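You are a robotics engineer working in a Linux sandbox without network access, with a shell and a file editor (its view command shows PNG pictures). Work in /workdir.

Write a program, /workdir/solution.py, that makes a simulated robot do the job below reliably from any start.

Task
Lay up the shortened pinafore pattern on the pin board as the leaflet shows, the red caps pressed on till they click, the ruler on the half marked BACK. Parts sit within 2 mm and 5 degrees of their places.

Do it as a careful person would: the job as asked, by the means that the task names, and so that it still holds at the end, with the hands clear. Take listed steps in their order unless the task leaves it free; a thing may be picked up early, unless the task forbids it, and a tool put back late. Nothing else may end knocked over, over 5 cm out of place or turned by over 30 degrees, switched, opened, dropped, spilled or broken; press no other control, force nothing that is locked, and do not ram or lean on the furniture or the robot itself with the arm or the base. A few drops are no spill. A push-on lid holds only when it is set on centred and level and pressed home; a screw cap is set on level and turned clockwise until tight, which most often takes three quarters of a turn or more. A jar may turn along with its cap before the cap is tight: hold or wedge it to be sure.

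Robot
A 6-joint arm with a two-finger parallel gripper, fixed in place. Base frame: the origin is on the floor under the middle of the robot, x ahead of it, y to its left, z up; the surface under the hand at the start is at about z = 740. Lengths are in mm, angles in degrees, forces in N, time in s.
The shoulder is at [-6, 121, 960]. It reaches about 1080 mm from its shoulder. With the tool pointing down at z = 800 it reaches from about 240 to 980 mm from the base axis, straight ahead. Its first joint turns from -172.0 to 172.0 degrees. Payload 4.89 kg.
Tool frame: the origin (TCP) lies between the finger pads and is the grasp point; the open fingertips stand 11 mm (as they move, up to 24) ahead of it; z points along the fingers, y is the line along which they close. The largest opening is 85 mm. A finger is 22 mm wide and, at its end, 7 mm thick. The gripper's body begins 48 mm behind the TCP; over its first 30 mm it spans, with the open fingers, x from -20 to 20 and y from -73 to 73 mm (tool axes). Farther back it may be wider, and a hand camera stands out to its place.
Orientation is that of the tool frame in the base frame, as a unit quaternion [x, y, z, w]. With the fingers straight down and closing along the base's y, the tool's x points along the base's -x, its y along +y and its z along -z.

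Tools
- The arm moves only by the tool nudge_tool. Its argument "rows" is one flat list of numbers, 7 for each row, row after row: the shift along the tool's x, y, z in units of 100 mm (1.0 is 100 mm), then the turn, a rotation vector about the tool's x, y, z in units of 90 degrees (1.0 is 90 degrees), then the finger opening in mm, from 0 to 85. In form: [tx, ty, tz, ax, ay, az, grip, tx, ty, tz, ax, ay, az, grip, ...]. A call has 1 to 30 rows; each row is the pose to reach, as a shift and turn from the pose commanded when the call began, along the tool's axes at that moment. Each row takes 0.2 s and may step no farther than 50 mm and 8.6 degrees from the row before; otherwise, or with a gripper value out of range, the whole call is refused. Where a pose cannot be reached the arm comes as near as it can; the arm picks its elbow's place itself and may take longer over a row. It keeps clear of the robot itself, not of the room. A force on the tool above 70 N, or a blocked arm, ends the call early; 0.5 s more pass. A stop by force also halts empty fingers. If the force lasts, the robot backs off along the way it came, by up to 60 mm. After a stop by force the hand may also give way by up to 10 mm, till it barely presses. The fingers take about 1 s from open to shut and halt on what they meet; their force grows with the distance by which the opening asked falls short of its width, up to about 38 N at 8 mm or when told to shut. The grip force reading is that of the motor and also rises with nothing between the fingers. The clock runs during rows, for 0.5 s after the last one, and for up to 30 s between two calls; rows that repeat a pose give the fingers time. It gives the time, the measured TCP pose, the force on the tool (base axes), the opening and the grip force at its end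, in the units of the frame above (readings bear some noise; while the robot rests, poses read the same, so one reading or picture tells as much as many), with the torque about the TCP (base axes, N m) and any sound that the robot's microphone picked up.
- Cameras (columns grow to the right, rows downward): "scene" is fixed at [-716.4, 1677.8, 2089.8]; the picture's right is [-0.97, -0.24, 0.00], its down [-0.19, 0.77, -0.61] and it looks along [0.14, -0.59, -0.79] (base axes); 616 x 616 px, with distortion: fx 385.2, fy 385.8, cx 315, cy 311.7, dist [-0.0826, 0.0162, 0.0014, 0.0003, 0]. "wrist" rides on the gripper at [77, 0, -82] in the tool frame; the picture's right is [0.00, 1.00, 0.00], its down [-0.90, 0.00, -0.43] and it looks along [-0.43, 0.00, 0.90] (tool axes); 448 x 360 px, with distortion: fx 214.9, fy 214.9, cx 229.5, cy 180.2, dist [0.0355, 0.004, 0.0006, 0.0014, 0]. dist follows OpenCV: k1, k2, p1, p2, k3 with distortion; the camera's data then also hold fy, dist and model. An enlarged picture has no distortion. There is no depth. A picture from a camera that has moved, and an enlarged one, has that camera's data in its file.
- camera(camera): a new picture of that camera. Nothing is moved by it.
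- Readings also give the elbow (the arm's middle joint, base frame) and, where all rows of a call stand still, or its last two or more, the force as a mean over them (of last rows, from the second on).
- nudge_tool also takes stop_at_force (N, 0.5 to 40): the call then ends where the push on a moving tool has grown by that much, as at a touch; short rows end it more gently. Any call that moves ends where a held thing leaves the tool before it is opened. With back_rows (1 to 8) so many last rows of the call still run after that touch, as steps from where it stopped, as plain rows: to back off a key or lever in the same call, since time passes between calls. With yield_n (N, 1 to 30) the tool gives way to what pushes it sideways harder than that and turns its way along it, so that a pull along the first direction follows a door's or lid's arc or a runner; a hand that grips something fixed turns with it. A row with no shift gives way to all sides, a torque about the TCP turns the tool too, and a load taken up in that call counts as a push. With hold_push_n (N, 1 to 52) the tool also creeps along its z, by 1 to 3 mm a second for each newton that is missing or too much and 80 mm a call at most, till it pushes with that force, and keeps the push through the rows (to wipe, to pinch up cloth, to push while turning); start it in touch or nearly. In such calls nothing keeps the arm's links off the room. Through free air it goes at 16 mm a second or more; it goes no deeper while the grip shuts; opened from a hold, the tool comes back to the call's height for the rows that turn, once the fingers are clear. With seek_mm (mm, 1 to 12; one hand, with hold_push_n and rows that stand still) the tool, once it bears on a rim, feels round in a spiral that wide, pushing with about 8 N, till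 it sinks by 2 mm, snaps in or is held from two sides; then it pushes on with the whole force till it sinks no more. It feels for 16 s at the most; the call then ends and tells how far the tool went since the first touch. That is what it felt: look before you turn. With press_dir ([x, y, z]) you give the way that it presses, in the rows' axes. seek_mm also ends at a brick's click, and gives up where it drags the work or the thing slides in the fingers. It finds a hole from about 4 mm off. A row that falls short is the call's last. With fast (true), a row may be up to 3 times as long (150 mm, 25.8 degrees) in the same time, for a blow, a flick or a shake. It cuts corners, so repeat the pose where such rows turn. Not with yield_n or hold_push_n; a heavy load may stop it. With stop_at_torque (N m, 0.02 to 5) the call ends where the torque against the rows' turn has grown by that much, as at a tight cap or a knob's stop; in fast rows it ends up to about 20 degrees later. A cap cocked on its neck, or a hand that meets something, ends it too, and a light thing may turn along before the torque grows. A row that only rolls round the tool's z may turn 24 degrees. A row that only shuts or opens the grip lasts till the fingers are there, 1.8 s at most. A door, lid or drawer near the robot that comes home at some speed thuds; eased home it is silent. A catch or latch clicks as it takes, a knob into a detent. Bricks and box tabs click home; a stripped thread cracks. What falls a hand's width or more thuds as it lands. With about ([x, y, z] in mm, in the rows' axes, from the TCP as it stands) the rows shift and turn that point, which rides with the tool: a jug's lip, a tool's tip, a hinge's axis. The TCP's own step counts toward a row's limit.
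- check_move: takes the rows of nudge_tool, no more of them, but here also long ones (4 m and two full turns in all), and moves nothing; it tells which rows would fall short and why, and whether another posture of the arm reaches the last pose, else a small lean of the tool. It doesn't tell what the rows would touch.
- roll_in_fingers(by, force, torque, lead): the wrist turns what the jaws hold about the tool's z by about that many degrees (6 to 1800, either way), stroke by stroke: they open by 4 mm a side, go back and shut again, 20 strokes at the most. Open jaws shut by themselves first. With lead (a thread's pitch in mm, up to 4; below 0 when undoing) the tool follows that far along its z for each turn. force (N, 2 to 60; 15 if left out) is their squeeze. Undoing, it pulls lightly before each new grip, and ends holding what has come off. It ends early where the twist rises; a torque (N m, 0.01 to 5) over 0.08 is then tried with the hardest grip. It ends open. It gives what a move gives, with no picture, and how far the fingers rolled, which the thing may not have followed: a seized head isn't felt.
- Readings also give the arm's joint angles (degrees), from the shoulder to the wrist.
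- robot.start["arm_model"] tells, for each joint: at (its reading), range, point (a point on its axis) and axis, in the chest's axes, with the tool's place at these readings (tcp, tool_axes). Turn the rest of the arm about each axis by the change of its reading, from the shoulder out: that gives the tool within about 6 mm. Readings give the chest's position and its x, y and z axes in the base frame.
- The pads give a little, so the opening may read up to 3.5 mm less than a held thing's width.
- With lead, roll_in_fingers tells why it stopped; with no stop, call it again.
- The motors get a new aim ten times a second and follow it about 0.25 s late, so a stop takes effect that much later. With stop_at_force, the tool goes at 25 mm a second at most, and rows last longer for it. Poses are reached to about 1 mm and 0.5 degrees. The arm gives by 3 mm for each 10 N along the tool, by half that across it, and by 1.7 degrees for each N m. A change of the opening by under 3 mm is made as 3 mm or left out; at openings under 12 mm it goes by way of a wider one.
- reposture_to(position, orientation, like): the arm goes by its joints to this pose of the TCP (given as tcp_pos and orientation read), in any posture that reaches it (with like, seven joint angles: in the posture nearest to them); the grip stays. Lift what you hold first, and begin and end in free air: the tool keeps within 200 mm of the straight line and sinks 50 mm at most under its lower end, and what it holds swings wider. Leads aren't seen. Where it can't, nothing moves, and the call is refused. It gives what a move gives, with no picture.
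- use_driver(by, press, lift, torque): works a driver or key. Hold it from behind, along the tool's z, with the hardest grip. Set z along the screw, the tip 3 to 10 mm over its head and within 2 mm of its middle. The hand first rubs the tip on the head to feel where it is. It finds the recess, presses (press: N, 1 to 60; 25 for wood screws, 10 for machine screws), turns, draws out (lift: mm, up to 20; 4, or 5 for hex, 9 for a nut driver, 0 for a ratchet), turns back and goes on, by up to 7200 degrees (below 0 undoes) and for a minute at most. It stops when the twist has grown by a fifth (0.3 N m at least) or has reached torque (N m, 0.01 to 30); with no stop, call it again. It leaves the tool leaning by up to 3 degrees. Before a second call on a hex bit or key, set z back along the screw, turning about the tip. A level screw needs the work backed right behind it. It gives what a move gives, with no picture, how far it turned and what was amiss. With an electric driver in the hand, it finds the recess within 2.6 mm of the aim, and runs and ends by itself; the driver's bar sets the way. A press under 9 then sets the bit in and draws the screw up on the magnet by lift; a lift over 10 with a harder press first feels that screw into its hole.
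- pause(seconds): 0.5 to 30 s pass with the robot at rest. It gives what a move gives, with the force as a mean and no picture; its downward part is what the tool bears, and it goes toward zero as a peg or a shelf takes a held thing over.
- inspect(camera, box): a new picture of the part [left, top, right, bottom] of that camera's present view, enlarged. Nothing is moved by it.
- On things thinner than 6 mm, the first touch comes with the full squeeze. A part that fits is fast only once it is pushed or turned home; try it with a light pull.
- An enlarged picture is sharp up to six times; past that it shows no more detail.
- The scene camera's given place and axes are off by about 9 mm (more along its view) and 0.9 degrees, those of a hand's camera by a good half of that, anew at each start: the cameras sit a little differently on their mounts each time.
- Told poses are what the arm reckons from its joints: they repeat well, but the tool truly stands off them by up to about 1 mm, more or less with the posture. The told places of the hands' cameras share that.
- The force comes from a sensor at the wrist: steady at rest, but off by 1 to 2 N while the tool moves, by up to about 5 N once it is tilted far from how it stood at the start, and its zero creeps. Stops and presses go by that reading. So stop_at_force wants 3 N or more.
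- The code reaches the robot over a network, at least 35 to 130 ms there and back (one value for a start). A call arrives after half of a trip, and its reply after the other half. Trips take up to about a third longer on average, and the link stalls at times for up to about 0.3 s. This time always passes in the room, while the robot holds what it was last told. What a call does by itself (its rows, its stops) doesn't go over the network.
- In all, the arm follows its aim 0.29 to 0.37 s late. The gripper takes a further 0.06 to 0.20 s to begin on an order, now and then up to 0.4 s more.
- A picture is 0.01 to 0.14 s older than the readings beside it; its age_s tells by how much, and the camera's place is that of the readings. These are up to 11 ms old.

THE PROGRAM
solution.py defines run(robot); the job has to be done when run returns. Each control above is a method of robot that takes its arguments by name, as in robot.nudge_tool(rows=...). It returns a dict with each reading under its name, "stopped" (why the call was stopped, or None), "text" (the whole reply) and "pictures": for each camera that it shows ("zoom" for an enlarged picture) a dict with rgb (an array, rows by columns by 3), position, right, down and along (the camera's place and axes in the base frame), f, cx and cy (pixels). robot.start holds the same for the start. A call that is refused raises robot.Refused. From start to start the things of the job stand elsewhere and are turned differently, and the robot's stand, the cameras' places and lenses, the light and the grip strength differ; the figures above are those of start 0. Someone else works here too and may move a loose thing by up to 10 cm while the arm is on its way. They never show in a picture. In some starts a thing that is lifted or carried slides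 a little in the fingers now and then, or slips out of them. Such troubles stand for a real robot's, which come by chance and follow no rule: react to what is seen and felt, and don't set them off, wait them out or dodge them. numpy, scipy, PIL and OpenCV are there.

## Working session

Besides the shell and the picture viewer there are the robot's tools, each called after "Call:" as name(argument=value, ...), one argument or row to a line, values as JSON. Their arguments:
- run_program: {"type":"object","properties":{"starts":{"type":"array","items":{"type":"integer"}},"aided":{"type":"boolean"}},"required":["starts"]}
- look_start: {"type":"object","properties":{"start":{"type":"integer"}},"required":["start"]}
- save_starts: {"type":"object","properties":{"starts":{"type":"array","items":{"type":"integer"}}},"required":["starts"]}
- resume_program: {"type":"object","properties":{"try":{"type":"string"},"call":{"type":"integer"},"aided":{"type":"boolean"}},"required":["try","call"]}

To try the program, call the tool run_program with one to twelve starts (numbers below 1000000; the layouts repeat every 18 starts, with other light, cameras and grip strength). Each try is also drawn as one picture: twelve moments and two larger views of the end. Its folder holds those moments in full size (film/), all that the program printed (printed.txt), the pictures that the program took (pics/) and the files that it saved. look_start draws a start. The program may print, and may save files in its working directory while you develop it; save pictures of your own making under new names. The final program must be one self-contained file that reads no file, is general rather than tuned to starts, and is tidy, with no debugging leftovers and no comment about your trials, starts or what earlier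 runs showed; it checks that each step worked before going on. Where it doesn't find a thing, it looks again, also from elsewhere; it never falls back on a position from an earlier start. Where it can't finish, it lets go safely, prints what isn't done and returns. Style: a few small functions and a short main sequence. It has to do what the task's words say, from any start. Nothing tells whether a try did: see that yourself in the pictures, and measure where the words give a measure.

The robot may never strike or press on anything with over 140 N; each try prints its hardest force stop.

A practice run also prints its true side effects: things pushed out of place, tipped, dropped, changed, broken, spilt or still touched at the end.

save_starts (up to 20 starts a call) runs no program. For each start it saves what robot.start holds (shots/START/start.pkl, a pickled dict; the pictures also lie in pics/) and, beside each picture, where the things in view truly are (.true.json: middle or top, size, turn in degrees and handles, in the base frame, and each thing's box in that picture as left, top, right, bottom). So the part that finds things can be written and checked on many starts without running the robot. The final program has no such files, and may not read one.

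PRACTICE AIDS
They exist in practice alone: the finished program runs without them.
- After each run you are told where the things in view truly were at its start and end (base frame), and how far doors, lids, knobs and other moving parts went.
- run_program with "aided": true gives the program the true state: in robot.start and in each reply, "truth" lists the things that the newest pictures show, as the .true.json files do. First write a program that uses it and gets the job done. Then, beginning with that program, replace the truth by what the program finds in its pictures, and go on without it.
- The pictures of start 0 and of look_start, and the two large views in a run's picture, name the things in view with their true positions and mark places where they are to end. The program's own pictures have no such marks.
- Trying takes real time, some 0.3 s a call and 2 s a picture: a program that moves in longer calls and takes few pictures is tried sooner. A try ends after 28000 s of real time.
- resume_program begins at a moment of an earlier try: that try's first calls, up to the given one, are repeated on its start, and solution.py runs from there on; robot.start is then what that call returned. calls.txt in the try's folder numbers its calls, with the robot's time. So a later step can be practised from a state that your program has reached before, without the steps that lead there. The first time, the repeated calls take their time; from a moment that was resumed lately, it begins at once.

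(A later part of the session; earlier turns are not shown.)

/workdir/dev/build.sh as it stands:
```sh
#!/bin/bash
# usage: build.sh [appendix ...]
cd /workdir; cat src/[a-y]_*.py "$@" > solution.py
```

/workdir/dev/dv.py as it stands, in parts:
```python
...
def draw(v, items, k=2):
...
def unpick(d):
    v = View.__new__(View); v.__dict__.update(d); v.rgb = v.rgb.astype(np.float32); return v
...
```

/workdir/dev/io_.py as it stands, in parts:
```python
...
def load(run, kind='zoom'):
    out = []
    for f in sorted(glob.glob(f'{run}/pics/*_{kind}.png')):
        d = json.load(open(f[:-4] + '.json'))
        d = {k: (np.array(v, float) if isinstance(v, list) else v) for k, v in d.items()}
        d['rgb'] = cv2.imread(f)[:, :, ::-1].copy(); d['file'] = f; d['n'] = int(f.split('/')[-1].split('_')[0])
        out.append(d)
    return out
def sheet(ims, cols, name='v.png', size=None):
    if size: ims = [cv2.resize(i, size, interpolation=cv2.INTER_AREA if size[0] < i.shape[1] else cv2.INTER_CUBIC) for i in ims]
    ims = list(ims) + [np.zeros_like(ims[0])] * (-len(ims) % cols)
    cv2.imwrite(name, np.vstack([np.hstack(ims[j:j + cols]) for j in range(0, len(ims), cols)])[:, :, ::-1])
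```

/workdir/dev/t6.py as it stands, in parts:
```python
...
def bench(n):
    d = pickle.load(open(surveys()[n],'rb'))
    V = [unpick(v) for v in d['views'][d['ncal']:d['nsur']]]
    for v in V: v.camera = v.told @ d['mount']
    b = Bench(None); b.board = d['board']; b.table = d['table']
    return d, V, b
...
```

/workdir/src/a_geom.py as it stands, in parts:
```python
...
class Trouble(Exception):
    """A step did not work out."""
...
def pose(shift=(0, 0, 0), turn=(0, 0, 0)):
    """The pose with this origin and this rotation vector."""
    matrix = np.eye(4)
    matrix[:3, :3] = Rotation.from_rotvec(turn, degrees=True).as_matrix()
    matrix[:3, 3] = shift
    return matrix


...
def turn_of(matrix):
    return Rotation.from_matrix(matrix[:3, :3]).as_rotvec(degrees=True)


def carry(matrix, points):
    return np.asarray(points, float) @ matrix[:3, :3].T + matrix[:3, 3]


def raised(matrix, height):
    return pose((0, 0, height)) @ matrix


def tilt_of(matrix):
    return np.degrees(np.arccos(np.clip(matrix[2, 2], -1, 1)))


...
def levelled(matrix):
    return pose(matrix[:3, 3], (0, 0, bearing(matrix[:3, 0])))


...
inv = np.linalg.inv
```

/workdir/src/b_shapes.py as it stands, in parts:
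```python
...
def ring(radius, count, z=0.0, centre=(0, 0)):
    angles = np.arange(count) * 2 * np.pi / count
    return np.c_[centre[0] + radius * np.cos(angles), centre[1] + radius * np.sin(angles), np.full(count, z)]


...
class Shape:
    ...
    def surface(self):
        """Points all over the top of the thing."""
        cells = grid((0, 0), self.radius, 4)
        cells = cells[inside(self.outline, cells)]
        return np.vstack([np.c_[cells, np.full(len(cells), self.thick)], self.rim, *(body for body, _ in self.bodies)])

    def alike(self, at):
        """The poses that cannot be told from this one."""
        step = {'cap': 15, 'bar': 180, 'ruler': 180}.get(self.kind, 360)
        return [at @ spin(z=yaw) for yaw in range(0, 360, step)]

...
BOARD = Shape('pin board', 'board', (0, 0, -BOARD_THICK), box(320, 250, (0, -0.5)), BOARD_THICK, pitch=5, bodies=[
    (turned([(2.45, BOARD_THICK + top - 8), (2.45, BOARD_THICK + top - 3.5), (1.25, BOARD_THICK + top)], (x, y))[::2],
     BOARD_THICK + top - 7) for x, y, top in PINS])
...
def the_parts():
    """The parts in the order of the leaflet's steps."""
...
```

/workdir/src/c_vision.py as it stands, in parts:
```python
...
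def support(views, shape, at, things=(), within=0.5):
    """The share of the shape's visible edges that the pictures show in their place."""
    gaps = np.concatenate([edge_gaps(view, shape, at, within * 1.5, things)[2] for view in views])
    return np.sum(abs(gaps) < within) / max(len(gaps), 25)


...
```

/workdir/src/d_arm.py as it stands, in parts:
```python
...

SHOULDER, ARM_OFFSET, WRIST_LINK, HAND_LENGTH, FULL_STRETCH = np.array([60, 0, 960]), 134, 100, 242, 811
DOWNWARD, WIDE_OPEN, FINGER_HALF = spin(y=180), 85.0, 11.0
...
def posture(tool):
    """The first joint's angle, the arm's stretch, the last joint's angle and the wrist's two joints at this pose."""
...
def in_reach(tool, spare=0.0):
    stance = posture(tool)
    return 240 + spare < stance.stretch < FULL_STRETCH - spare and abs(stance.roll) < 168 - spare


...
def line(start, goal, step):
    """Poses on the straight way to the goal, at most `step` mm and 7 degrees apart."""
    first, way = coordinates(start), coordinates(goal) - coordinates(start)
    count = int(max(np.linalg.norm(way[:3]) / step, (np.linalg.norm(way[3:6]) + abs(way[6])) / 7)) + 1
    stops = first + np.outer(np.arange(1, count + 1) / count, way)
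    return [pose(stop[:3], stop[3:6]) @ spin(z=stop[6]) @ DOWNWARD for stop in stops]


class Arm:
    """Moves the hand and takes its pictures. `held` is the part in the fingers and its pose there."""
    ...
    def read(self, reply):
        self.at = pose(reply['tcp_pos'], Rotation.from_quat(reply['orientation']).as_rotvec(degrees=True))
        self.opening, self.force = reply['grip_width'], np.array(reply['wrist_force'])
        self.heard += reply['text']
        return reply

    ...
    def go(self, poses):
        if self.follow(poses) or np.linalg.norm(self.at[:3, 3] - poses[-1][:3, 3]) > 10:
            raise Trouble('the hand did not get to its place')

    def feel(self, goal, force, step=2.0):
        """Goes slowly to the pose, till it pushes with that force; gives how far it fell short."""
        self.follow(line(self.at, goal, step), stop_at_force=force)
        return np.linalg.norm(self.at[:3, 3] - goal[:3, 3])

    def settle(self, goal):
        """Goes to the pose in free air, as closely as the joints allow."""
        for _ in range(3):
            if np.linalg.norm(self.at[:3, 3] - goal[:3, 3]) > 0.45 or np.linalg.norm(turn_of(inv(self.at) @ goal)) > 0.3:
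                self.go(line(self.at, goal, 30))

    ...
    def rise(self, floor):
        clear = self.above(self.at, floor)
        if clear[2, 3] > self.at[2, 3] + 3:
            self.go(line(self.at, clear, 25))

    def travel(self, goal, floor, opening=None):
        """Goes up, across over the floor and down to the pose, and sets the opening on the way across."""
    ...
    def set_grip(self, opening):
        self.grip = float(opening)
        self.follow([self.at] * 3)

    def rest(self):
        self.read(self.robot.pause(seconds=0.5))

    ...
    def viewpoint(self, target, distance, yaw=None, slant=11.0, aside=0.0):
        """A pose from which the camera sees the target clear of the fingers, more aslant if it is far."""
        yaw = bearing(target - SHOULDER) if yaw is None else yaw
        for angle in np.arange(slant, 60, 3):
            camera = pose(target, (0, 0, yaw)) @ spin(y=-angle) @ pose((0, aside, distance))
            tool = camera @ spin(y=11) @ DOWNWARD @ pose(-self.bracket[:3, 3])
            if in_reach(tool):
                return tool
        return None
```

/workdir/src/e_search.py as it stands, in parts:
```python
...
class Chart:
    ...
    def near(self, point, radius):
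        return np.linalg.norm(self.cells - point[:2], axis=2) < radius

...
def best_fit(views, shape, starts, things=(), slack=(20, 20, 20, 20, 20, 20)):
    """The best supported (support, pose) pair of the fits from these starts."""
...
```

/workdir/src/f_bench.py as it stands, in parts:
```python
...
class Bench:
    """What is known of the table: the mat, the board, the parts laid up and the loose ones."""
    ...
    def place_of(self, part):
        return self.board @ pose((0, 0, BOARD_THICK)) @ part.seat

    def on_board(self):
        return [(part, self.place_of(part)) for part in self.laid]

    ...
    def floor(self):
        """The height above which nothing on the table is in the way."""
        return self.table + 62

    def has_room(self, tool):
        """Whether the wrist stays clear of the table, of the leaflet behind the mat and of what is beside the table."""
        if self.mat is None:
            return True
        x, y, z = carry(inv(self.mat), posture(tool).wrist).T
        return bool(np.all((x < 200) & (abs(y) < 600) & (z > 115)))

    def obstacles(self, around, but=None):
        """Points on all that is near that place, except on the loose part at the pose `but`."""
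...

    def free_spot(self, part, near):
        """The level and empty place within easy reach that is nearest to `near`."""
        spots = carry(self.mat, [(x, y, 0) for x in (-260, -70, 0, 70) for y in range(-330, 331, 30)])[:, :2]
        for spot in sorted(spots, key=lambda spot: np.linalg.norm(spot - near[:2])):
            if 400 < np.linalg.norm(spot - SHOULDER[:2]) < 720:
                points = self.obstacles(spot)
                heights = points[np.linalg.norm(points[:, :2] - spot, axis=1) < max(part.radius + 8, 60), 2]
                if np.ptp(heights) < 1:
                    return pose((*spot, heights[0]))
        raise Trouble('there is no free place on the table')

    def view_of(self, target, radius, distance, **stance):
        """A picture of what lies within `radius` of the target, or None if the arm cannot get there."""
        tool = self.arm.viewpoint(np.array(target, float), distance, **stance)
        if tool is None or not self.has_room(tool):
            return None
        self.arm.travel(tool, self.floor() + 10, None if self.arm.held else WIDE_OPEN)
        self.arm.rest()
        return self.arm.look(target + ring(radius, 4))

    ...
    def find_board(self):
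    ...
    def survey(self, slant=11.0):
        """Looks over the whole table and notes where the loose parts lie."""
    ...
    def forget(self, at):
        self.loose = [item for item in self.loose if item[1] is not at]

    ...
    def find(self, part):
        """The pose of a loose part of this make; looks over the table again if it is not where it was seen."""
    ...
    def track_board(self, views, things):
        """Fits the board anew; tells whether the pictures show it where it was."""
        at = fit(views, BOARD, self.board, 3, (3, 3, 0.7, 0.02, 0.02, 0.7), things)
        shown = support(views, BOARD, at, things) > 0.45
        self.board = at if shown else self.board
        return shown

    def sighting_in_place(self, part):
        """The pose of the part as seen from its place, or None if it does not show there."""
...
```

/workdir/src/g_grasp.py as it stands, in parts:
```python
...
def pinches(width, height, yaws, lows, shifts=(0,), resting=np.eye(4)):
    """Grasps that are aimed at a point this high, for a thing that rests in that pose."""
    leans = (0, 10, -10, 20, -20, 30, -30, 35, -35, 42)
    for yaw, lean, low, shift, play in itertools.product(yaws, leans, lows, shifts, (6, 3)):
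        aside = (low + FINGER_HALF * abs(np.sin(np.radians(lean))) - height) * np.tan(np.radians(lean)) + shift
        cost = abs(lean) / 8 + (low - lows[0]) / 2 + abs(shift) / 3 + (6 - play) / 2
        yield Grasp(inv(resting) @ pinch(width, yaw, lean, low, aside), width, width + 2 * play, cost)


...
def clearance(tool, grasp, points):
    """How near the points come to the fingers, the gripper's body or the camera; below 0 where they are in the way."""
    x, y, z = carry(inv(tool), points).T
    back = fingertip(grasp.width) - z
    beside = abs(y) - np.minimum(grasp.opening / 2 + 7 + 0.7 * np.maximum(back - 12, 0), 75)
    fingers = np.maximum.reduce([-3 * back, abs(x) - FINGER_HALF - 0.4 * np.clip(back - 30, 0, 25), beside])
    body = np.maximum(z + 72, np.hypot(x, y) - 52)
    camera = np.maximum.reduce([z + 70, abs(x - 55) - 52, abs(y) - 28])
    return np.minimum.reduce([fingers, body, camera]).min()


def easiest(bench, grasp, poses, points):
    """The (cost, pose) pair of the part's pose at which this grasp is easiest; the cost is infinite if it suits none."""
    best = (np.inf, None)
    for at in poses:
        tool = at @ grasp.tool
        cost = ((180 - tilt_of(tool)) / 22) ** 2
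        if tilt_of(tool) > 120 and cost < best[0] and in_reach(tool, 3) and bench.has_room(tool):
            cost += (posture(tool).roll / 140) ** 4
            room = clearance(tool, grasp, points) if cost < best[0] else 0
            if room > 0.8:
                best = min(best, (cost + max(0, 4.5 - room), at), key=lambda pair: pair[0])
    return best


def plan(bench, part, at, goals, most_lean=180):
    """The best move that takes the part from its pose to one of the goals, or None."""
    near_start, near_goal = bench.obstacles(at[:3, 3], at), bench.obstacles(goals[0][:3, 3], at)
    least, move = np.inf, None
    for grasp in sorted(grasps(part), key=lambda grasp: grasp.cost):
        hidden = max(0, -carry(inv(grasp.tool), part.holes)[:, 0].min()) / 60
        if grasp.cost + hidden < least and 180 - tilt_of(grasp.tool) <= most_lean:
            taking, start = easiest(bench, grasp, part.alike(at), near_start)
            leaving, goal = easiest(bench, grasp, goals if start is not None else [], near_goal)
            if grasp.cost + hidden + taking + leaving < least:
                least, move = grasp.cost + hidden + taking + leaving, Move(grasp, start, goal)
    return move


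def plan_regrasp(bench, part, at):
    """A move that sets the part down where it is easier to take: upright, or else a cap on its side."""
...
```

```bash
cd /workdir && kill -- -$(cat /tmp/bash_jobs.1000/cc3ea0da9889/pid); python3 - <<'EOF'
s = open('src/g_grasp.py').read()
s = s.replace('''def plan(bench, part, at, goals, most_lean=180):
    """The best move that takes the part from its pose to one of the goals, or None."""
    near_start, near_goal = bench.obstacles(at[:3, 3], at), bench.obstacles(goals[0][:3, 3], at)
''', '''def beside(part, at, points):
    """The points without those of the pins in the part's holes."""
    local = carry(inv(at), points)
    return points[(local[:, 2] < 2) | (np.linalg.norm(local[:, None, :2] - part.holes[:, :2], axis=2).min(axis=1) > 4.5)]


def plan(bench, part, at, goals, most_lean=180):
    """The best move that takes the part from its pose to one of the goals, or None."""
    near_start, near_goal = (beside(part, end, bench.obstacles(end[:3, 3], at)) for end in (at, goals[0]))
''')
s = s.replace("    beside = abs(y) - np.minimum(", "    outside = abs(y) - np.minimum(").replace("np.clip(back - 30, 0, 25), beside])", "np.clip(back - 30, 0, 25), outside])")
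open('src/g_grasp.py','w').write(s)
EOF
time OMP_NUM_THREADS=1 timeout 500 python3 dev/t8.py > /tmp/o.txt 2>&1; wc /tmp/o.txt; cut -c1-190 /tmp/o.txt | head -110
```

```text
  103  4096 16747 /tmp/o.txt
0 front side strip [766. 589. 749.] t0 direct: lean 10 w 15/27 cost 1.2 | pick tilt 10 cam down j6 -87 st 802 | put tilt 10 cam down j6 49 st 348 at [507. 174.] cpu 0.1
0 back joining bar [384.   5. 740.] t0 direct: lean 20 w 56/68 cost 3.3 | pick tilt 20 cam up j6 19 st 277 | put tilt 20 cam up j6 5 st 578 at [639. 155.] cpu 0.1
1 front side strip [762. 688. 751.] t1 direct: lean 20 w 15/27 cost 2.5 | pick tilt 20 cam down j6 -40 st 802 | put tilt 20 cam down j6 65 st 617 at [682. 416.] cpu 0.2
1 back joining bar [611. 721. 747.] t15 direct: lean 10 w 56/68 cost 2.9 | pick tilt 10 cam up j6 -1 st 804 | put tilt 10 cam down j6 108 st 598 at [677. 298.] cpu 0.1
1 front bodice cap [515.  12. 741.] t0 direct: lean 0 w 16/28 cost 1.7 | pick tilt 0 cam up j6 -16 st 333 | put tilt 0 cam up j6 2 st 606 at [691. 329.] cpu 0.2
1 back bodice cap [ 621. -107.  748.] t92 park: lean 90 w 16/28 cost 2.6 | pick tilt 2 cam up j6 66 st 455 | put tilt 0 cam up j6 -1 st 448 at [619. -22.] cpu 3.5
1 back bodice cap [623. -23. 758.] t90 park: lean 55 w 16/28 cost 0.0 | pick tilt 35 cam down j6 -1 st 304 | put tilt 55 cam up j6 47 st 552 at [685.  20.] cpu 2.4
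1 back bodice cap [685.  40. 750.] t0 direct: lean 0 w 16/28 cost 0.0 | pick tilt 0 cam up j6 6 st 515 | put tilt 0 cam up j6 -2 st 593 at [696. 290.] cpu 0.1
1 back skirt cap [672. 727. 741.] t0 direct: lean 10 w 16/28 cost 1.2 | pick tilt 10 cam down j6 -50 st 808 | put tilt 10 cam down j6 -1 st 514 at [656. 289.] cpu 0.1
2 front bodice [857. 479. 750.] t0 direct: lean 10 w 15/27 cost 1.2 | pick tilt 10 cam up j6 109 st 801 | put tilt 10 cam up j6 -68 st 605 at [706. 240.] cpu 0.1
2 front side strip [855. 568. 751.] t0 direct: lean 20 w 15/27 cost 2.5 | pick tilt 20 cam up j6 130 st 805 | put tilt 20 cam up j6 -39 st 681 at [754. 161.] cpu 0.2
2 back skirt cap [782. 654. 750.] t0 park: lean 20 w 16/28 cost 2.5 | pick tilt 20 cam down j6 -24 st 784 | put tilt 20 cam down j6 41 st 539 at [518. 531.] cpu 0.6
2 back skirt cap [525. 531. 741.] t0 direct: lean 0 w 16/28 cost 0.0 | pick tilt 0 cam up j6 -7 st 595 | put tilt 0 cam up j6 2 st 675 at [789. 277.] cpu 0.1
3 front side strip [823. 590. 751.] t0 direct: lean 20 w 15/27 cost 2.5 | pick tilt 20 cam down j6 32 st 792 | put tilt 20 cam down j6 -90 st 567 at [686. 308.] cpu 0.1
3 front bodice cap [385.   0. 741.] t0 direct: lean 10 w 16/28 cost 1.2 | pick tilt 10 cam up j6 5 st 250 | put tilt 10 cam up j6 22 st 610 at [699. 229.] cpu 0.1
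4 front side strip [726. 806. 749.] t1 park: lean 35 w 15/27 cost 4.4 | pick tilt 36 cam down j6 -21 st 807 | put tilt 35 cam down j6 -7 st 370 at [369. 522.] cpu 0.7
4 front side strip [374. 530. 740.] t0 direct: lean 0 w 15/27 cost 0.0 | pick tilt 0 cam up j6 9 st 504 | put tilt 0 cam up j6 -36 st 664 at [636. 514.] cpu 0.1
4 back bodice cap [447. 136. 748.] t91 park: lean 35 w 16/28 cost 0.0 | pick tilt 56 cam up j6 1 st 562 | put tilt 35 cam down j6 1 st 273 at [548. 140.] cpu 2.8
4 back bodice cap [564. 140. 749.] t0 direct: lean 0 w 16/28 cost 0.0 | pick tilt 0 cam up j6 1 st 410 | put tilt 0 cam up j6 -7 st 596 at [645. 391.] cpu 0.1
4 back skirt cap [572. 784. 749.] t0 direct: lean 10 w 16/28 cost 1.2 | pick tilt 10 cam down j6 4 st 784 | put tilt 10 cam down j6 25 st 528 at [606. 391.] cpu 0.1
5 front side strip [849. 686. 750.] t1 park: lean 35 w 15/27 cost 4.4 | pick tilt 35 cam down j6 -11 st 806 | put tilt 35 cam down j6 6 st 476 at [467. 573.] cpu 0.5
5 front side strip [474. 579. 740.] t0 direct: lean 0 w 15/27 cost 0.0 | pick tilt 0 cam up j6 111 st 601 | put tilt 0 cam up j6 -62 st 684 at [735. 413.] cpu 0.1
5 back joining bar [570. 718. 746.] t36 park: lean 30 w 56/68 cost 4.5 | pick tilt 6 cam up j6 -36 st 801 | put tilt 30 cam down j6 48 st 535 at [462. 579.] cpu 0.5
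5 back joining bar [474. 579. 740.] t0 direct: lean 0 w 56/68 cost 0.0 | pick tilt 0 cam up j6 44 st 601 | put tilt 0 cam up j6 -77 st 619 at [727. 290.] cpu 0.1
5 front skirt cap [ 629. -112.  749.] t93 park: lean 90 w 16/28 cost 0.0 | pick tilt 3 cam down j6 69 st 462 | put tilt 0 cam up j6 0 st 493 at [664. -21.] cpu 3.4
5 front skirt cap [673. -23. 757.] t90 park: lean 55 w 16/28 cost 0.0 | pick tilt 35 cam down j6 0 st 356 | put tilt 55 cam up j6 50 st 600 at [734.  19.] cpu 2.4
5 front skirt cap [734.  39. 749.] t0 direct: lean 0 w 16/28 cost 0.0 | pick tilt 0 cam up j6 7 st 565 | put tilt 0 cam up j6 1 st 621 at [709. 330.] cpu 0.1
5 back bodice cap [ 673. -116.  748.] t93 park: lean 90 w 16/28 cost 0.9 | pick tilt 3 cam down j6 77 st 511 | put tilt 0 cam up j6 0 st 493 at [664. -21.] cpu 3.3
5 back bodice cap [673. -23. 757.] t90 park: lean 55 w 16/28 cost 0.0 | pick tilt 35 cam down j6 0 st 356 | put tilt 55 cam up j6 50 st 600 at [734.  19.] cpu 2.3
5 back bodice cap [734.  39. 749.] t0 direct: lean 0 w 16/28 cost 0.0 | pick tilt 0 cam up j6 7 st 565 | put tilt 0 cam up j6 -3 st 638 at [745. 290.] cpu 0.1
5 back skirt cap [714. 724. 740.] t1 park: lean 20 w 16/28 cost 2.5 | pick tilt 21 cam down j6 -47 st 792 | put tilt 20 cam down j6 47 st 553 at [467. 579.] cpu 1.4
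5 back skirt cap [474. 579. 740.] t0 direct: lean 0 w 16/28 cost 0.0 | pick tilt 0 cam up j6 -1 st 601 | put tilt 0 cam up j6 -2 st 604 at [709. 290.] cpu 0.1
6 front side strip [751. 625. 750.] t0 direct: lean 10 w 15/27 cost 1.2 | pick tilt 10 cam up j6 106 st 805 | put tilt 10 cam up j6 -29 st 618 at [638. 365.] cpu 0.1
6 back bodice cap [580. 674. 741.] t0 direct: lean 0 w 16/28 cost 1.7 | pick tilt 0 cam up j6 -46 st 747 | put tilt 0 cam up j6 -4 st 530 at [650. 241.] cpu 0.2
7 front side strip [755. 620. 750.] t0 direct: lean 10 w 15/27 cost 1.2 | pick tilt 10 cam down j6 -59 st 795 | put tilt 10 cam down j6 -47 st 605 at [685. 412.] cpu 0.1
7 front bodice cap [516. 604. 741.] t0 direct: lean 0 w 16/28 cost 1.7 | pick tilt 0 cam up j6 43 st 643 | put tilt 0 cam up j6 2 st 604 at [690. 330.] cpu 0.2
7 back skirt cap [658. 713. 748.] t87 park: lean 100 w 16/28 cost 3.9 | pick tilt 13 cam down j6 -51 st 789 | put tilt 10 cam down j6 3 st 560 at [426. 611.] cpu 1.8
7 back skirt cap [418. 604. 749.] t90 park: lean 90 w 16/28 cost 0.0 | pick tilt 0 cam up j6 3 st 600 | put tilt 0 cam up j6 -2 st 523 at [425. 520.] cpu 1.6
7 back skirt cap [418. 514. 749.] t90 park: lean 35 w 16/28 cost 0.0 | pick tilt 55 cam up j6 -1 st 782 | put tilt 35 cam down j6 42 st 370 at [408. 430.] cpu 2.3
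7 back skirt cap [425. 430. 741.] t0 direct: lean 0 w 16/28 cost 0.0 | pick tilt 0 cam up j6 6 st 450 | put tilt 0 cam up j6 -1 st 558 at [659. 291.] cpu 0.1
8 back skirt [417.  72. 745.] t4 direct: lean 10 w 15/27 cost 1.2 | pick tilt 7 cam up j6 -32 st 274 | put tilt 10 cam up j6 32 st 504 at [579. 260.] cpu 0.2
8 front side strip [693. 698. 748.] t0 direct: lean 10 w 15/27 cost 1.2 | pick tilt 10 cam down j6 -50 st 801 | put tilt 10 cam down j6 2 st 556 at [633. 413.] cpu 0.1
8 front joining bar [383. -38. 739.] t0 direct: lean 10 w 18/30 cost 2.0 | pick tilt 10 cam up j6 -25 st 256 | put tilt 10 cam up j6 17 st 592 at [631. 331.] cpu 0.1
8 front bodice cap [ 385. -110.  739.] t0 direct: lean 10 w 16/28 cost 1.2 | pick tilt 10 cam up j6 3 st 269 | put tilt 10 cam up j6 -25 st 612 at [647. 333.] cpu 0.1
8 front skirt cap [455. -46. 749.] t90 park: lean 35 w 16/28 cost 10.0 | pick tilt 55 cam up j6 -8 st 563 | put tilt 35 cam down j6 15 st 260 at [542.  -8.] cpu 2.5
8 front skirt cap [563. -20. 748.] t0 direct: lean 0 w 16/28 cost 0.0 | pick tilt 0 cam up j6 -3 st 390 | put tilt 0 cam up j6 4 st 533 at [608. 331.] cpu 0.1
9 back bodice cap [ 586. -141.  740.] t0 direct: lean 0 w 16/28 cost 4.0 | pick tilt 0 cam up j6 1 st 431 | put tilt 0 cam up j6 -6 st 573 at [695. 240.] cpu 0.4
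9 back skirt cap [654. 669. 740.] t0 direct: lean 0 w 16/28 cost 1.7 | pick tilt 0 cam up j6 -50 st 790 | put tilt 0 cam up j6 -5 st 543 at [664. 241.] cpu 0.2
10 front side strip [667. 720. 750.] t7 direct: lean 20 w 15/27 cost 2.5 | pick tilt 13 cam down j6 -51 st 793 | put tilt 20 cam down j6 18 st 524 at [630. 413.] cpu 0.2
10 front skirt cap [465. -55. 741.] t0 direct: lean 0 w 16/28 cost 1.7 | pick tilt 0 cam up j6 -27 st 285 | put tilt 0 cam up j6 4 st 528 at [604. 329.] cpu 0.2
11 front side strip FAIL there is no way to take the front side strip
11 front bodice cap [361. 168. 741.] t0 direct: lean 10 w 16/28 cost 1.2 | pick tilt 10 cam up j6 5 st 270 | put tilt 10 cam up j6 10 st 666 at [649. 431.] cpu 0.1
11 back skirt cap [593. 759. 750.] t0 direct: lean 10 w 16/28 cost 1.2 | pick tilt 10 cam down j6 2 st 775 | put tilt 10 cam down j6 -6 st 519 at [607. 388.] cpu 0.1
12 front side strip [705. 718. 750.] t1 direct: lean 20 w 15/27 cost 2.5 | pick tilt 21 cam down j6 -53 st 792 | put tilt 20 cam down j6 -39 st 584 at [633. 508.] cpu 0.2
12 back skirt cap [655. 820. 740.] t1 park: lean 30 w 16/28 cost 5.4 | pick tilt 30 cam down j6 -42 st 804 | put tilt 30 cam down j6 7 st 473 at [369. 615.] cpu 1.9
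12 back skirt cap [374. 620. 740.] t0 direct: lean 0 w 16/28 cost 0.0 | pick tilt 0 cam up j6 7 st 584 | put tilt 0 cam up j6 -6 st 566 at [609. 389.] cpu 0.1
13 back skirt [447.  31. 747.] t7 direct: lean 10 w 15/27 cost 1.2 | pick tilt 8 cam up j6 30 st 267 | put tilt 10 cam up j6 -117 st 437 at [577. 212.] cpu 0.2
13 back joining bar [471. 630. 748.] t20 direct: lean 10 w 56/68 cost 2.0 | pick tilt 12 cam down j6 21 st 637 | put tilt 10 cam up j6 -75 st 527 at [628. 244.] cpu 0.1
13 front bodice cap [320.  27. 741.] t0 park: lean 20 w 16/28 cost 4.2 | pick tilt 20 cam up j6 -17 st 245 | put tilt 20 cam up j6 -19 st 396 at [384. 269.] cpu 1.3
13 front bodice cap [375. 260. 741.] t0 direct: lean 0 w 16/28 cost 0.0 | pick tilt 0 cam up j6 5 st 290 | put tilt 0 cam up j6 -1 st 542 at [646. 280.] cpu 0.1
14 back skirt [359.  86. 740.] t0 direct: lean 20 w 15/27 cost 2.5 | pick tilt 20 cam up j6 8 st 278 | put tilt 20 cam up j6 31 st 524 at [567. 262.] cpu 0.2
14 front side strip [693. 704. 749.] t0 direct: lean 10 w 15/27 cost 1.2 | pick tilt 10 cam down j6 -1 st 795 | put tilt 10 cam down j6 98 st 607 at [625. 417.] cpu 0.2
14 front skirt cap [549. 719. 747.] t88 park: lean 90 w 16/28 cost 2.6 | pick tilt 2 cam up j6 -40 st 764 | put tilt 0 cam up j6 7 st 591 at [377. 626.] cpu 2.5
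14 front skirt cap [367. 616. 748.] t90 park: lean 45 w 16/28 cost 0.0 | pick tilt 45 cam up j6 4 st 799 | put tilt 45 cam down j6 2 st 356 at [357. 519.] cpu 1.5
14 front skirt cap [370. 533. 740.] t0 direct: lean 0 w 16/28 cost 0.0 | pick tilt 0 cam up j6 2 st 504 | put tilt 0 cam up j6 7 st 523 at [596. 333.] cpu 0.1
15 front side strip [747. 680. 751.] t0 direct: lean 20 w 15/27 cost 2.5 | pick tilt 20 cam down j6 16 st 782 | put tilt 20 cam down j6 -47 st 526 at [633. 409.] cpu 0.2
15 front bodice cap [357.  23. 740.] t0 park: lean 20 w 16/28 cost 2.5 | pick tilt 20 cam up j6 -16 st 278 | put tilt 20 cam up j6 -11 st 491 at [571.  10.] cpu 0.8
15 front bodice cap [564.  10. 749.] t0 direct: lean 0 w 16/28 cost 0.0 | pick tilt 0 cam up j6 1 st 390 | put tilt 0 cam up j6 3 st 565 at [645. 331.] cpu 0.1
15 front skirt cap [381.  64. 740.] t0 direct: lean 10 w 16/28 cost 1.2 | pick tilt 10 cam up j6 2 st 253 | put tilt 10 cam up j6 -24 st 582 at [611. 333.] cpu 0.1
16 front side strip [704. 718. 750.] t1 direct: lean 20 w 15/27 cost 2.5 | pick tilt 21 cam down j6 -52 st 791 | put tilt 20 cam down j6 -39 st 585 at [633. 508.] cpu 0.2
16 front bodice cap [336. 203. 740.] t0 direct: lean 10 w 16/28 cost 1.2 | pick tilt 10 cam up j6 -1 st 271 | put tilt 10 cam up j6 -18 st 668 at [647. 432.] cpu 0.1
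16 front skirt cap [447.  45. 760.] t179 park: lean 135 w 16/28 cost 0.0 | pick tilt 44 cam up j6 -6 st 492 | put tilt 45 cam down j6 -68 st 256 at [551.  66.] cpu 2.3
16 front skirt cap [558.  73. 757.] t90 park: lean 35 w 16/28 cost 0.0 | pick tilt 55 cam up j6 -23 st 619 | put tilt 35 cam down j6 5 st 284 at [547. 169.] cpu 2.9
16 front skirt cap [564. 169. 749.] t0 direct: lean 0 w 16/28 cost 0.0 | pick tilt 0 cam up j6 4 st 418 | put tilt 0 cam up j6 -3 st 591 at [609. 430.] cpu 0.1
16 back skirt cap [637. 819. 740.] t1 park: lean 20 w 16/28 cost 6.5 | pick tilt 21 cam down j6 -22 st 803 | put tilt 20 cam down j6 8 st 497 at [366. 611.] cpu 1.6
16 back skirt cap [374. 619. 740.] t0 direct: lean 0 w 16/28 cost 0.0 | pick tilt 0 cam up j6 7 st 583 | put tilt 0 cam up j6 -6 st 566 at [608. 390.] cpu 0.1
17 back skirt [403. 110. 741.] t0 direct: lean 10 w 15/27 cost 1.2 | pick tilt 10 cam up j6 -37 st 287 | put tilt 10 cam up j6 -107 st 488 at [576. 311.] cpu 0.1
17 front side strip [738. 704. 750.] t1 direct: lean 20 w 15/27 cost 2.5 | pick tilt 21 cam down j6 -30 st 788 | put tilt 20 cam down j6 -43 st 553 at [632. 458.] cpu 0.1
1f front bodice cap [515.  12. 741.] t0 direct: lean 0 w 16/28 cost 1.7 | pick tilt 0 cam up j6 -16 st 333 | put tilt 0 cam up j6 2 st 606 at [691. 329.] cpu 0.2
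1f back bodice cap [621. -89. 748.] t88 park: lean 55 w 16/28 cost 0.0 | pick tilt 33 cam down j6 -132 st 508 | put tilt 55 cam up j6 -7 st 704 at [634. -20.] cpu 3.7
1f back bodice cap [615. -20. 750.] t0 direct: lean 0 w 16/28 cost 0.0 | pick tilt 0 cam up j6 -1 st 442 | put tilt 0 cam up j6 -2 st 593 at [696. 290.] cpu 0.1
1f back skirt cap [672. 727. 741.] t0 direct: lean 10 w 16/28 cost 1.2 | pick tilt 10 cam down j6 -50 st 808 | put tilt 10 cam down j6 -1 st 514 at [656. 289.] cpu 0.1
4f back bodice cap [465. 136. 748.] t89 park: lean 90 w 16/28 cost 0.9 | pick tilt 1 cam up j6 2 st 308 | put tilt 0 cam up j6 1 st 410 at [564. 140.] cpu 1.9
4f back bodice cap [573. 140. 757.] t90 park: lean 55 w 16/28 cost 0.0 | pick tilt 35 cam down j6 1 st 274 | put tilt 55 cam up j6 56 st 475 at [634. 120.] cpu 2.3
4f back bodice cap [634. 140. 749.] t0 direct: lean 0 w 16/28 cost 0.0 | pick tilt 0 cam up j6 1 st 479 | put tilt 0 cam up j6 -7 st 596 at [645. 391.] cpu 0.1
4f back skirt cap [572. 784. 749.] t0 direct: lean 10 w 16/28 cost 1.2 | pick tilt 10 cam down j6 4 st 784 | put tilt 10 cam down j6 25 st 528 at [606. 391.] cpu 0.1
5f front skirt cap [629. -95. 748.] t87 park: lean 45 w 16/28 cost 0.0 | pick tilt 42 cam up j6 44 st 530 | put tilt 45 cam down j6 0 st 340 at [646. -16.] cpu 2.3
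5f front skirt cap [664. -21. 749.] t0 direct: lean 0 w 16/28 cost 0.0 | pick tilt 0 cam up j6 0 st 493 | put tilt 0 cam up j6 1 st 621 at [709. 330.] cpu 0.1
5f back bodice cap [676. -98. 747.] t87 park: lean 45 w 16/28 cost 0.0 | pick tilt 42 cam up j6 53 st 549 | put tilt 45 cam down j6 0 st 340 at [646. -16.] cpu 3.3
5f back bodice cap [664. -21. 749.] t0 direct: lean 0 w 16/28 cost 0.0 | pick tilt 0 cam up j6 0 st 493 | put tilt 0 cam up j6 -3 st 638 at [745. 290.] cpu 0.1
5f back skirt cap [714. 724. 740.] t1 park: lean 20 w 16/28 cost 2.5 | pick tilt 21 cam down j6 -47 st 792 | put tilt 20 cam down j6 47 st 553 at [467. 579.] cpu 1.7
5f back skirt cap [474. 579. 740.] t0 direct: lean 0 w 16/28 cost 0.0 | pick tilt 0 cam up j6 -1 st 601 | put tilt 0 cam up j6 -2 st 604 at [709. 290.] cpu 0.1
7f front bodice cap [516. 604. 741.] t0 direct: lean 0 w 16/28 cost 1.7 | pick tilt 0 cam up j6 43 st 643 | put tilt 0 cam up j6 2 st 604 at [690. 330.] cpu 0.2
7f back skirt cap [657. 731. 749.] t93 park: lean 80 w 16/28 cost 3.9 | pick tilt 13 cam down j6 -51 st 789 | put tilt 10 cam down j6 3 st 560 at [426. 611.] cpu 3.1
7f back skirt cap [431. 616. 749.] t90 park: lean 55 w 16/28 cost 0.0 | pick tilt 35 cam down j6 3 st 467 | put tilt 55 cam up j6 20 st 706 at [444. 520.] cpu 2.4
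7f back skirt cap [425. 520. 741.] t0 direct: lean 0 w 16/28 cost 0.0 | pick tilt 0 cam up j6 -2 st 523 | put tilt 0 cam up j6 -1 st 558 at [659. 291.] cpu 0.1
8f front bodice cap [ 385. -110.  739.] t0 direct: lean 10 w 16/28 cost 1.2 | pick tilt 10 cam up j6 3 st 269 | put tilt 10 cam up j6 -25 st 612 at [647. 333.] cpu 0.2
8f front skirt cap [473. -47. 748.] t90 park: lean 90 w 16/28 cost 1.7 | pick tilt 0 cam up j6 -23 st 285 | put tilt 0 cam up j6 -3 st 385 at [559. -19.] cpu 3.5
8f front skirt cap [572. -23. 756.] t90 park: lean 55 w 16/28 cost 0.0 | pick tilt 35 cam down j6 -3 st 250 | put tilt 55 cam up j6 42 st 516 at [633. -10.] cpu 2.6
8f front skirt cap [633.  10. 748.] t0 direct: lean 0 w 16/28 cost 0.0 | pick tilt 0 cam up j6 2 st 461 | put tilt 0 cam up j6 4 st 533 at [608. 331.] cpu 0.1
14f front skirt cap [550. 736. 748.] t92 park: lean 90 w 16/28 cost 2.6 | pick tilt 2 cam up j6 -40 st 764 | put tilt 0 cam up j6 7 st 591 at [377. 626.] cpu 2.1
14f front skirt cap [380. 629. 748.] t90 park: lean 55 w 16/28 cost 0.0 | pick tilt 35 cam down j6 8 st 456 | put tilt 55 cam up j6 -20 st 738 at [370. 552.] cpu 1.7
14f front skirt cap [370. 533. 740.] t0 direct: lean 0 w 16/28 cost 0.0 | pick tilt 0 cam up j6 2 st 504 | put tilt 0 cam up j6 7 st 523 at [596. 333.] cpu 0.1bash: kill: (-2473) - No such process

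real	1m4.098s
user	1m57.259s
sys	0m2.791s
```

```bash
cd /workdir && python3 - <<'EOF'
s = open('src/g_grasp.py').read()
s = s.replace("leans = (0, 10, -10, 20, -20, 30, -30, 35, -35, 42)", "leans = (0, 10, -10, 20, -20, 30, -30, 35, -35, 40, -40, 45, 50)")
s = s.replace("in_reach(tool, 3)", "in_reach(tool)")
s = s.replace("cost += (posture(tool).roll / 140) ** 4", "stance = posture(tool)\n            cost += (stance.roll / 140) ** 4 + max(0, stance.stretch - 803) / 4")
open('src/g_grasp.py','w').write(s)
s = open('src/d_arm.py').read()
s = s.replace("134, 100, 242, 811", "134, 100, 242, 813")
s = s.replace("return 240 + spare < stance.stretch < FULL_STRETCH - spare and abs(stance.roll) < 168 - spare", "return 240 < stance.stretch < FULL_STRETCH - spare and abs(stance.roll) < 166")
s = s.replace("            if in_reach(tool):\n                return tool", "            if in_reach(tool, 3):\n                return tool")
open('src/d_arm.py','w').write(s)
s = open('src/f_bench.py').read()
a = s.index('    def free_spot'); b = s.index('    def view_of')
s = s[:a] + '''    def free_spot(self, part, near):
        """A level and empty place within easy reach, not far from `near`."""
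        spots = carry(self.mat, [(x, y, 0) for x in (-260, -70, 0, 70) for y in range(-330, 331, 30)])[:, :2]
        strain = np.maximum(abs(np.linalg.norm(spots - SHOULDER[:2], axis=1) - 520) - 80, 0)
        for spot in spots[np.argsort(np.linalg.norm(spots - near[:2], axis=1) + 10 * strain)]:
            points = self.obstacles(spot)
            heights = points[np.linalg.norm(points[:, :2] - spot, axis=1) < max(part.radius + 8, 60), 2]
            if np.ptp(heights) < 1:
                return pose((*spot, heights[0]))
        raise Trouble('there is no free place on the table')

''' + s[b:]
s = s.replace("(z > 115)", "(z > 110)")
open('src/f_bench.py','w').write(s)
EOF
cat > src/h_steps.py <<'EOF'
# ---------------------------------------------------------------- the steps

HOVER = 45.0


def pick(bench, part, at, move):
    """Takes the part, after a last look that it is still there, and lifts it."""
    arm, grasp = bench.arm, move.grasp
    tool = move.start @ grasp.tool
    arm.travel(tool @ pose((0, 0, -36)), bench.floor(), grasp.opening)
    arm.settle(tool @ pose((0, 0, -36)))
    arm.rest()
    if support([arm.look(carry(at, part.surface()))], part, at, within=1.6) < 0.5:
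        raise Trouble(f'the {part.name} is no longer where it was')
    short = arm.feel(tool, 5)
    if short > 3:
        raise Trouble(f'the fingers met something on their way to the {part.name}')
    arm.set_grip(grasp.width - 8)
    if not grasp.width - 4.5 < arm.opening < grasp.width + 2.5:
        raise Trouble(f'the fingers did not get hold of the {part.name}')
    arm.held = part, inv(arm.at) @ move.start
    bench.forget(at)
    if arm.feel(raised(arm.at, 24), 15, 4) > 5:
        raise Trouble(f'the {part.name} did not come free')


def let_go(bench, opening):
    """Opens the fingers and draws them back."""
    arm = bench.arm
    arm.set_grip(opening)
    arm.held = None
    arm.go(line(arm.at, arm.at @ pose((0, 0, -25)), 8))


def set_down(bench, goal, opening):
    """Sets the held part down on a free place."""
    arm = bench.arm
    part, held = arm.held
    arm.travel(raised(goal, 14) @ inv(held), bench.floor())
    arm.feel(raised(goal, -2) @ inv(held), 4, 1.2)
    bench.loose.insert(0, (part, arm.at @ held))
    let_go(bench, opening)


def fetch(bench, part):
    """Takes the part so that it can go on its pins, setting it down in between as often as that takes."""
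    for _ in range(5):
        at = bench.find(part)
        move = plan(bench, part, at, part.alike(bench.place_of(part)), 12 if part.kind == 'cap' else 22)
        if move is not None:
            pick(bench, part, at, move)
            return move
        move = plan_regrasp(bench, part, at)
        pick(bench, part, at, move)
        set_down(bench, move.goal, move.grasp.opening)
    raise Trouble(f'no grasp of the {part.name} fits its place')


def measure_held(bench):
    """Measures the held part in the fingers, and the pins under it."""
    arm = bench.arm
    part, held = arm.held
    arm.rest()
    at = arm.at @ held
    view = arm.look(carry(at, part.surface()) * 1.0)
    share, at = best_fit([view], part, [at], slack=(10, 10, 0.7, 3, 3, 10) if part.kind == 'cap' else (10,) * 6)
    if share < 0.55:
        raise Trouble(f'the {part.name} does not show in the fingers')
    arm.held = part, inv(arm.at) @ at
    if not bench.track_board([arm.look(bench.place_of(part)[:3, 3] + ring(130, 8))], bench.on_board() + [(part, at)]):
        raise Trouble('the pin board is no longer where it was')


def align(bench, turn):
    """Brings the held part straight over its pins; gives the TCP's pose at which it will be in its place."""
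    arm = bench.arm
    part = arm.held[0]
    for look in range(4):
        seated = bench.place_of(part) @ turn @ inv(arm.held[1])
        hover = raised(seated, HOVER - part.seat[2, 3])
        off = np.linalg.norm(carry(hover @ arm.held[1], part.holes) - carry(arm.at @ arm.held[1], part.holes), axis=1)
        if look == 0:
            arm.travel(hover, bench.floor())
        arm.settle(hover)
        if look and off.max() < 1.5:
            return seated
        measure_held(bench)
    raise Trouble(f'the {part.name} does not come to rest over its pins')


def put_on_pins(bench, move):
    arm = bench.arm
    part = arm.held[0]
    turn = inv(bench.place_of(part)) @ move.goal
    for _ in range(3):
        seated = align(bench, turn)
        arm.feel(raised(seated, -1.5), 5, 1.5)
        if part.kind == 'cap':
            arm.heard = ''
            arm.feel(raised(seated, -13), 38, 0.8)
        if arm.at[2, 3] - seated[2, 3] < 1.6:
            return let_go(bench, move.grasp.opening)
        arm.feel(raised(arm.at, HOVER - part.seat[2, 3] - (arm.at - seated)[2, 3]), 15, 4)
    raise Trouble(f'the {part.name} does not go down on its pins')


def sits_right(bench, part):
    off = bench.sighting_in_place(part)
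    return off is not None and np.linalg.norm(carry(off, part.holes) - part.holes, axis=1).max() < 1.8


def recover(bench):
    """Frees the hand after a mishap: what is still in it goes to a free place."""
    arm = bench.arm
    if arm.held and arm.opening > arm.grip + 2.5:
        part = arm.held[0]
        at = levelled(arm.at @ arm.held[1])
        set_down(bench, bench.free_spot(part, at[:3, 3]) @ pose(-at[:3, 3]) @ at, arm.opening + 10)
    arm.held = None
    arm.rise(bench.floor())


def lay_up(bench, part):
    """Puts the part in its place and checks it there, beginning anew after each mishap."""
    for _ in range(2):
        try:
            put_on_pins(bench, fetch(bench, part))
            if sits_right(bench, part):
                return bench.laid.append(part)
            bench.loose.insert(0, (part, bench.place_of(part)))
            raise Trouble(f'the {part.name} does not sit right')
        except Trouble as trouble:
            print(f'Trying again: {trouble}.')
            recover(bench)
    raise Trouble(f'the {part.name} could not be laid up')


def run(robot):
    bench = Bench(Arm(robot))
    try:
        bench.find_board()
        bench.survey()
        for part in bench.parts:
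            lay_up(bench, part)
        print('The pattern is laid up.')
    except Trouble as trouble:
        print(f'Stopped: {trouble}. Not done:', ', '.join(part.name for part in bench.parts if part not in bench.laid))
    bench.arm.rise(bench.floor() + 60)
EOF
cat > dev/trace.py <<'EOF'


# ---- dev tracing
import pickle, time, functools
np.set_printoptions(precision=2, suppress=True, linewidth=170)
_log = open('trace.txt', 'w'); _views = []; _n = [0]; _B = []
def _p(*a): print(f'[{_n[0]}]', *a, file=_log, flush=True)
def _p6(T): return None if T is None else np.r_[T[:3,3], turn_of(T)]
def _wrap(owner, name, before=None, after=None):
    f = getattr(owner, name) if owner else globals()[name]
    @functools.wraps(f)
    def g(*a, **k):
        if before: before(*a, **k)
        try: r = f(*a, **k)
        except Trouble as e:
            if not getattr(e, 'seen', 0): _p('TROUBLE in', name, e); e.seen = 1
            raise
        if after: after(r, *a, **k)
        return r
    setattr(owner, name, g) if owner else globals().__setitem__(name, g)
def _pack(v):
    d = dict(v.__dict__); d['rgb'] = v.rgb.round().astype(np.uint8); return d
def _read(r, arm, reply):
    if reply.get('stopped') or 'hear' in reply['text'].lower() or 'sound' in reply['text'].lower() or 'short' in reply['text'].lower():
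        _p('   reply:', reply.get('stopped'), '|', ' / '.join(l for l in reply['text'].splitlines() if not l.startswith(('time','tcp_pos','orientation','wrist_t','joint','elbow','chest','truth','grasp_f')))[:420])
_wrap(Arm, 'read', after=_read)
def _look(v, arm, *a): v.n = len(_views); _views.append(_pack(v))
_wrap(Arm, 'look', after=_look)
_wrap(Arm, 'feel', after=lambda r, arm, goal, force, *a: _p(f'   feel {force}: short {r:.1f} d', arm.at[:3,3]-goal[:3,3], 'F', arm.force))
_wrap(Arm, 'set_grip', after=lambda r, arm, o: _p(f'   grip {o} -> {arm.opening} F', arm.force))
_wrap(Arm, 'go')
_fits = []
def _bf(r, views, shape, starts, things=(), slack=None):
    _fits.append((shape.name, [v.n for v in views], r[1], [(s.name, a) for s, a in things]))
    _p(f'   fit#{len(_fits)-1} {shape.name} views {[v.n for v in views]} share {r[0]:.2f} at', _p6(r[1])[:3], f'tilt {tilt_of(r[1]):.1f} vs start', _p6(inv(starts[0]) @ r[1]))
_wrap(None, 'best_fit', after=_bf)
_prev = [None]
def _tb(r, b, views, things):
    _fits.append(('pin board', [v.n for v in views], b.board, [(s.name, a) for s, a in things]))
    _p(f'   board#{len(_fits)-1} {r} share {support(views, BOARD, b.board, things):.2f}', _p6(b.board)[[0,1,2,5]])
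_wrap(Bench, 'track_board', after=_tb)
_wrap(Bench, 'find_board', after=lambda r, b: (_B.append(b), _p('board', _p6(b.board), 'mount', _p6(b.arm.mount))))
_wrap(Bench, 'survey', after=lambda r, b, *a: _p('survey', [(p.model, at[:2,3].round().tolist()) for p, at in b.loose]))
_wrap(Bench, 'sighting_in_place', after=lambda r, b, p: _p('  in place', p.name, _p6(r)))
def _pick(b, part, at, m):
    g = m.grasp; a = m.start @ g.tool
    _p(f'  pick {part.name} at', at[:3,3].round(1), f'tilt {tilt_of(at):.0f} lean {180-tilt_of(g.tool):.0f} w {g.width}/{g.opening} tooltilt {180-tilt_of(a):.0f} j6 {posture(a).roll:.0f} st {posture(a).stretch:.0f} ->', m.goal[:3,3].round())
_wrap(None, 'pick', before=_pick)
_wrap(None, 'lay_up', before=lambda b, p: _p('==', p.name))
for _f in ('set_down', 'fetch', 'measure_held', 'align', 'put_on_pins', 'recover'): _wrap(None, _f)
_run = run
class _Robot:
    def __init__(s, r): s.r = r; s.start = r.start; s.Refused = r.Refused
    def __getattr__(s, k):
        f = getattr(s.r, k)
        def g(**kw):
            _n[0] += 1; return f(**kw)
        return g
def run(robot):
    try: _run(_Robot(robot))
    finally: pickle.dump(dict(views=_views, fits=_fits), open('trace.pkl', 'wb'))
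EOF
cat >> dev/dv.py <<'EOF'
SH = {p.name: p for p in the_parts()}; SH['pin board'] = BOARD
def show_fits(run, idx, cols=3, name='v.png', which=None):
    d = pickle.load(open(f'/workdir/runs/{run}/trace.pkl','rb')); ims = []
    for i in idx:
        n, vs, at, th = d['fits'][i]
        for k in (vs if which is None else vs[:which]):
            ims.append(draw(unpick(d['views'][k]), [(SH[n], at, [(SH[a], b) for a, b in th])], 1))
    sheet(ims, cols, name, (448,358))
def show_views(run, idx, cols=3, name='v.png'):
    d = pickle.load(open(f'/workdir/runs/{run}/trace.pkl','rb'))
    sheet([d['views'][k]['rgb'] for k in idx], cols, name, (448,358))
EOF
dev/build.sh dev/trace.py && OMP_NUM_THREADS=1 timeout 500 python3 dev/t8.py > /tmp/o.txt 2>&1; grep -E "^(11 front side|7 back skirt cap|4 front side|5 front side)|FAIL|Error" /tmp/o.txt | cut -c1-190
```

```text
4 front side strip [726. 806. 749.] t1 park: lean 35 w 15/27 cost 4.4 | pick tilt 36 cam down j6 -7 st 804 | put tilt 35 cam down j6 7 st 355 at [367. 494.] cpu 0.7
4 front side strip [374. 500. 740.] t0 direct: lean 0 w 15/27 cost 0.0 | pick tilt 0 cam up j6 7 st 478 | put tilt 0 cam up j6 -36 st 664 at [636. 514.] cpu 0.1
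5 front side strip [849. 686. 750.] t1 park: lean 35 w 15/27 cost 4.4 | pick tilt 35 cam down j6 -11 st 806 | put tilt 35 cam down j6 -5 st 351 at [467. 423.] cpu 1.1
5 front side strip [474. 429. 740.] t0 direct: lean 0 w 15/27 cost 0.0 | pick tilt 0 cam up j6 115 st 484 | put tilt 0 cam up j6 -47 st 684 at [735. 413.] cpu 0.2
7 back skirt cap [658. 713. 748.] t87 park: lean 100 w 16/28 cost 3.9 | pick tilt 13 cam down j6 -51 st 789 | put tilt 10 cam down j6 -7 st 433 at [426. 461.] cpu 2.3
7 back skirt cap [418. 454. 749.] t90 park: lean 35 w 16/28 cost 0.0 | pick tilt 55 cam up j6 -3 st 735 | put tilt 35 cam down j6 37 st 317 at [408. 370.] cpu 3.1
7 back skirt cap [425. 370. 741.] t0 direct: lean 0 w 16/28 cost 0.0 | pick tilt 0 cam up j6 0 st 405 | put tilt 0 cam up j6 -1 st 558 at [659. 291.] cpu 0.1
11 front side strip [784. 779. 750.] t1 park: lean 40 w 15/27 cost 5.0 | pick tilt 40 cam down j6 -13 st 811 | put tilt 40 cam down j6 7 st 345 at [367. 492.] cpu 0.5
11 front side strip [375. 499. 741.] t0 direct: lean 0 w 15/27 cost 0.0 | pick tilt 0 cam up j6 52 st 477 | put tilt 0 cam up j6 -36 st 664 at [636. 513.] cpu 0.1
```

Call:
run_program(
  starts=[6],
  aided=true,
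)

```text
start 6: the program ran to its end; ended at 284 s after 199 calls; force stops 0; side effects: none; picture: runs/015_start6/film.png
truly, at the start (base frame, mm): pin board middle [645.0, 260.0, 767.0], turned -90.0 degrees; back bodice template middle [711.0, 28.0, 760.0], turned -94.0 degrees; back skirt template middle [434.0, -69.0, 756.0], turned 103.0 degrees; back side strip middle [703.0, -46.0, 760.0], turned -112.0 degrees; joining bar middle [434.0, -212.0, 744.0], turned 27.0 degrees; front bodice template middle [711.0, 492.0, 760.0], turned -86.0 degrees; front skirt template middle [553.0, 507.0, 760.0], turned -93.0 degrees; front side strip middle [752.0, 629.0, 760.0], turned 143.0 degrees; joining bar middle [397.0, 565.0, 744.0], turned 169.0 degrees; seam ruler middle [705.0, -108.0, 760.0], turned -90.0 degrees; press cap middle [578.0, -219.0, 749.0], turned -37.0 degrees; press cap middle [556.0, 33.0, 758.0], turned 156.0 degrees; pattern work board middle [635.0, 260.0, 744.0], turned -90.0 degrees
truly, at the end (base frame, mm): pin board middle [645.0, 260.0, 767.0], turned -90.0 degrees; back bodice template middle [711.0, 28.0, 760.0], turned -94.0 degrees; back skirt template middle [434.0, -69.0, 756.0], turned 103.0 degrees; back side strip middle [703.0, -46.0, 760.0], turned -112.0 degrees; front bodice template middle [380.0, 333.0, 751.0], turned -90.0 degrees; front skirt template middle [553.0, 507.0, 760.0], turned -93.0 degrees; front side strip middle [752.0, 629.0, 760.0], turned 143.0 degrees; joining bar middle [397.0, 565.0, 744.0], turned 169.0 degrees; press cap middle [578.0, 674.0, 749.0], turned 138.0 degrees; pattern work board middle [635.0, 260.0, 744.0], turned -90.0 degrees; brown carton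 left bottom flap middle [430.0, 370.0, 508.0], turned to 0.0 degrees (shut 90.0, open 0.0); brown carton front bottom flap middle [426.0, 335.0, 502.0], turned to 0.0 degrees (shut 90.0, open 0.0); brown carton back bottom flap middle [426.0, 185.0, 511.0], turned to 0.0 degrees (shut 90.0, open 0.0)
truly, parts that move: brown carton left bottom flap turns from 90 (shut) to 0 (open) degrees: 0 at the start, 0 to 0 on the way, 0 at the end; brown carton front bottom flap turns from 90 (shut) to 0 (open) degrees: 0 at the start, 0 to 0 on the way, 0 at the end; brown carton back bottom flap turns from 90 (shut) to 0 (open) degrees: 0 at the start, 0 to 0 on the way, 0 at the end
Trying again: the front bodice does not go down on its pins.
Trying again: the front bodice does not go down on its pins.
Stopped: the front bodice could not be laid up. Not done: front bodice, back bodice, front skirt, back skirt, front side strip, back side strip, front joining bar, back joining bar, front bodice cap, front skirt cap, back bodice cap, back skirt cap, seam ruler
```

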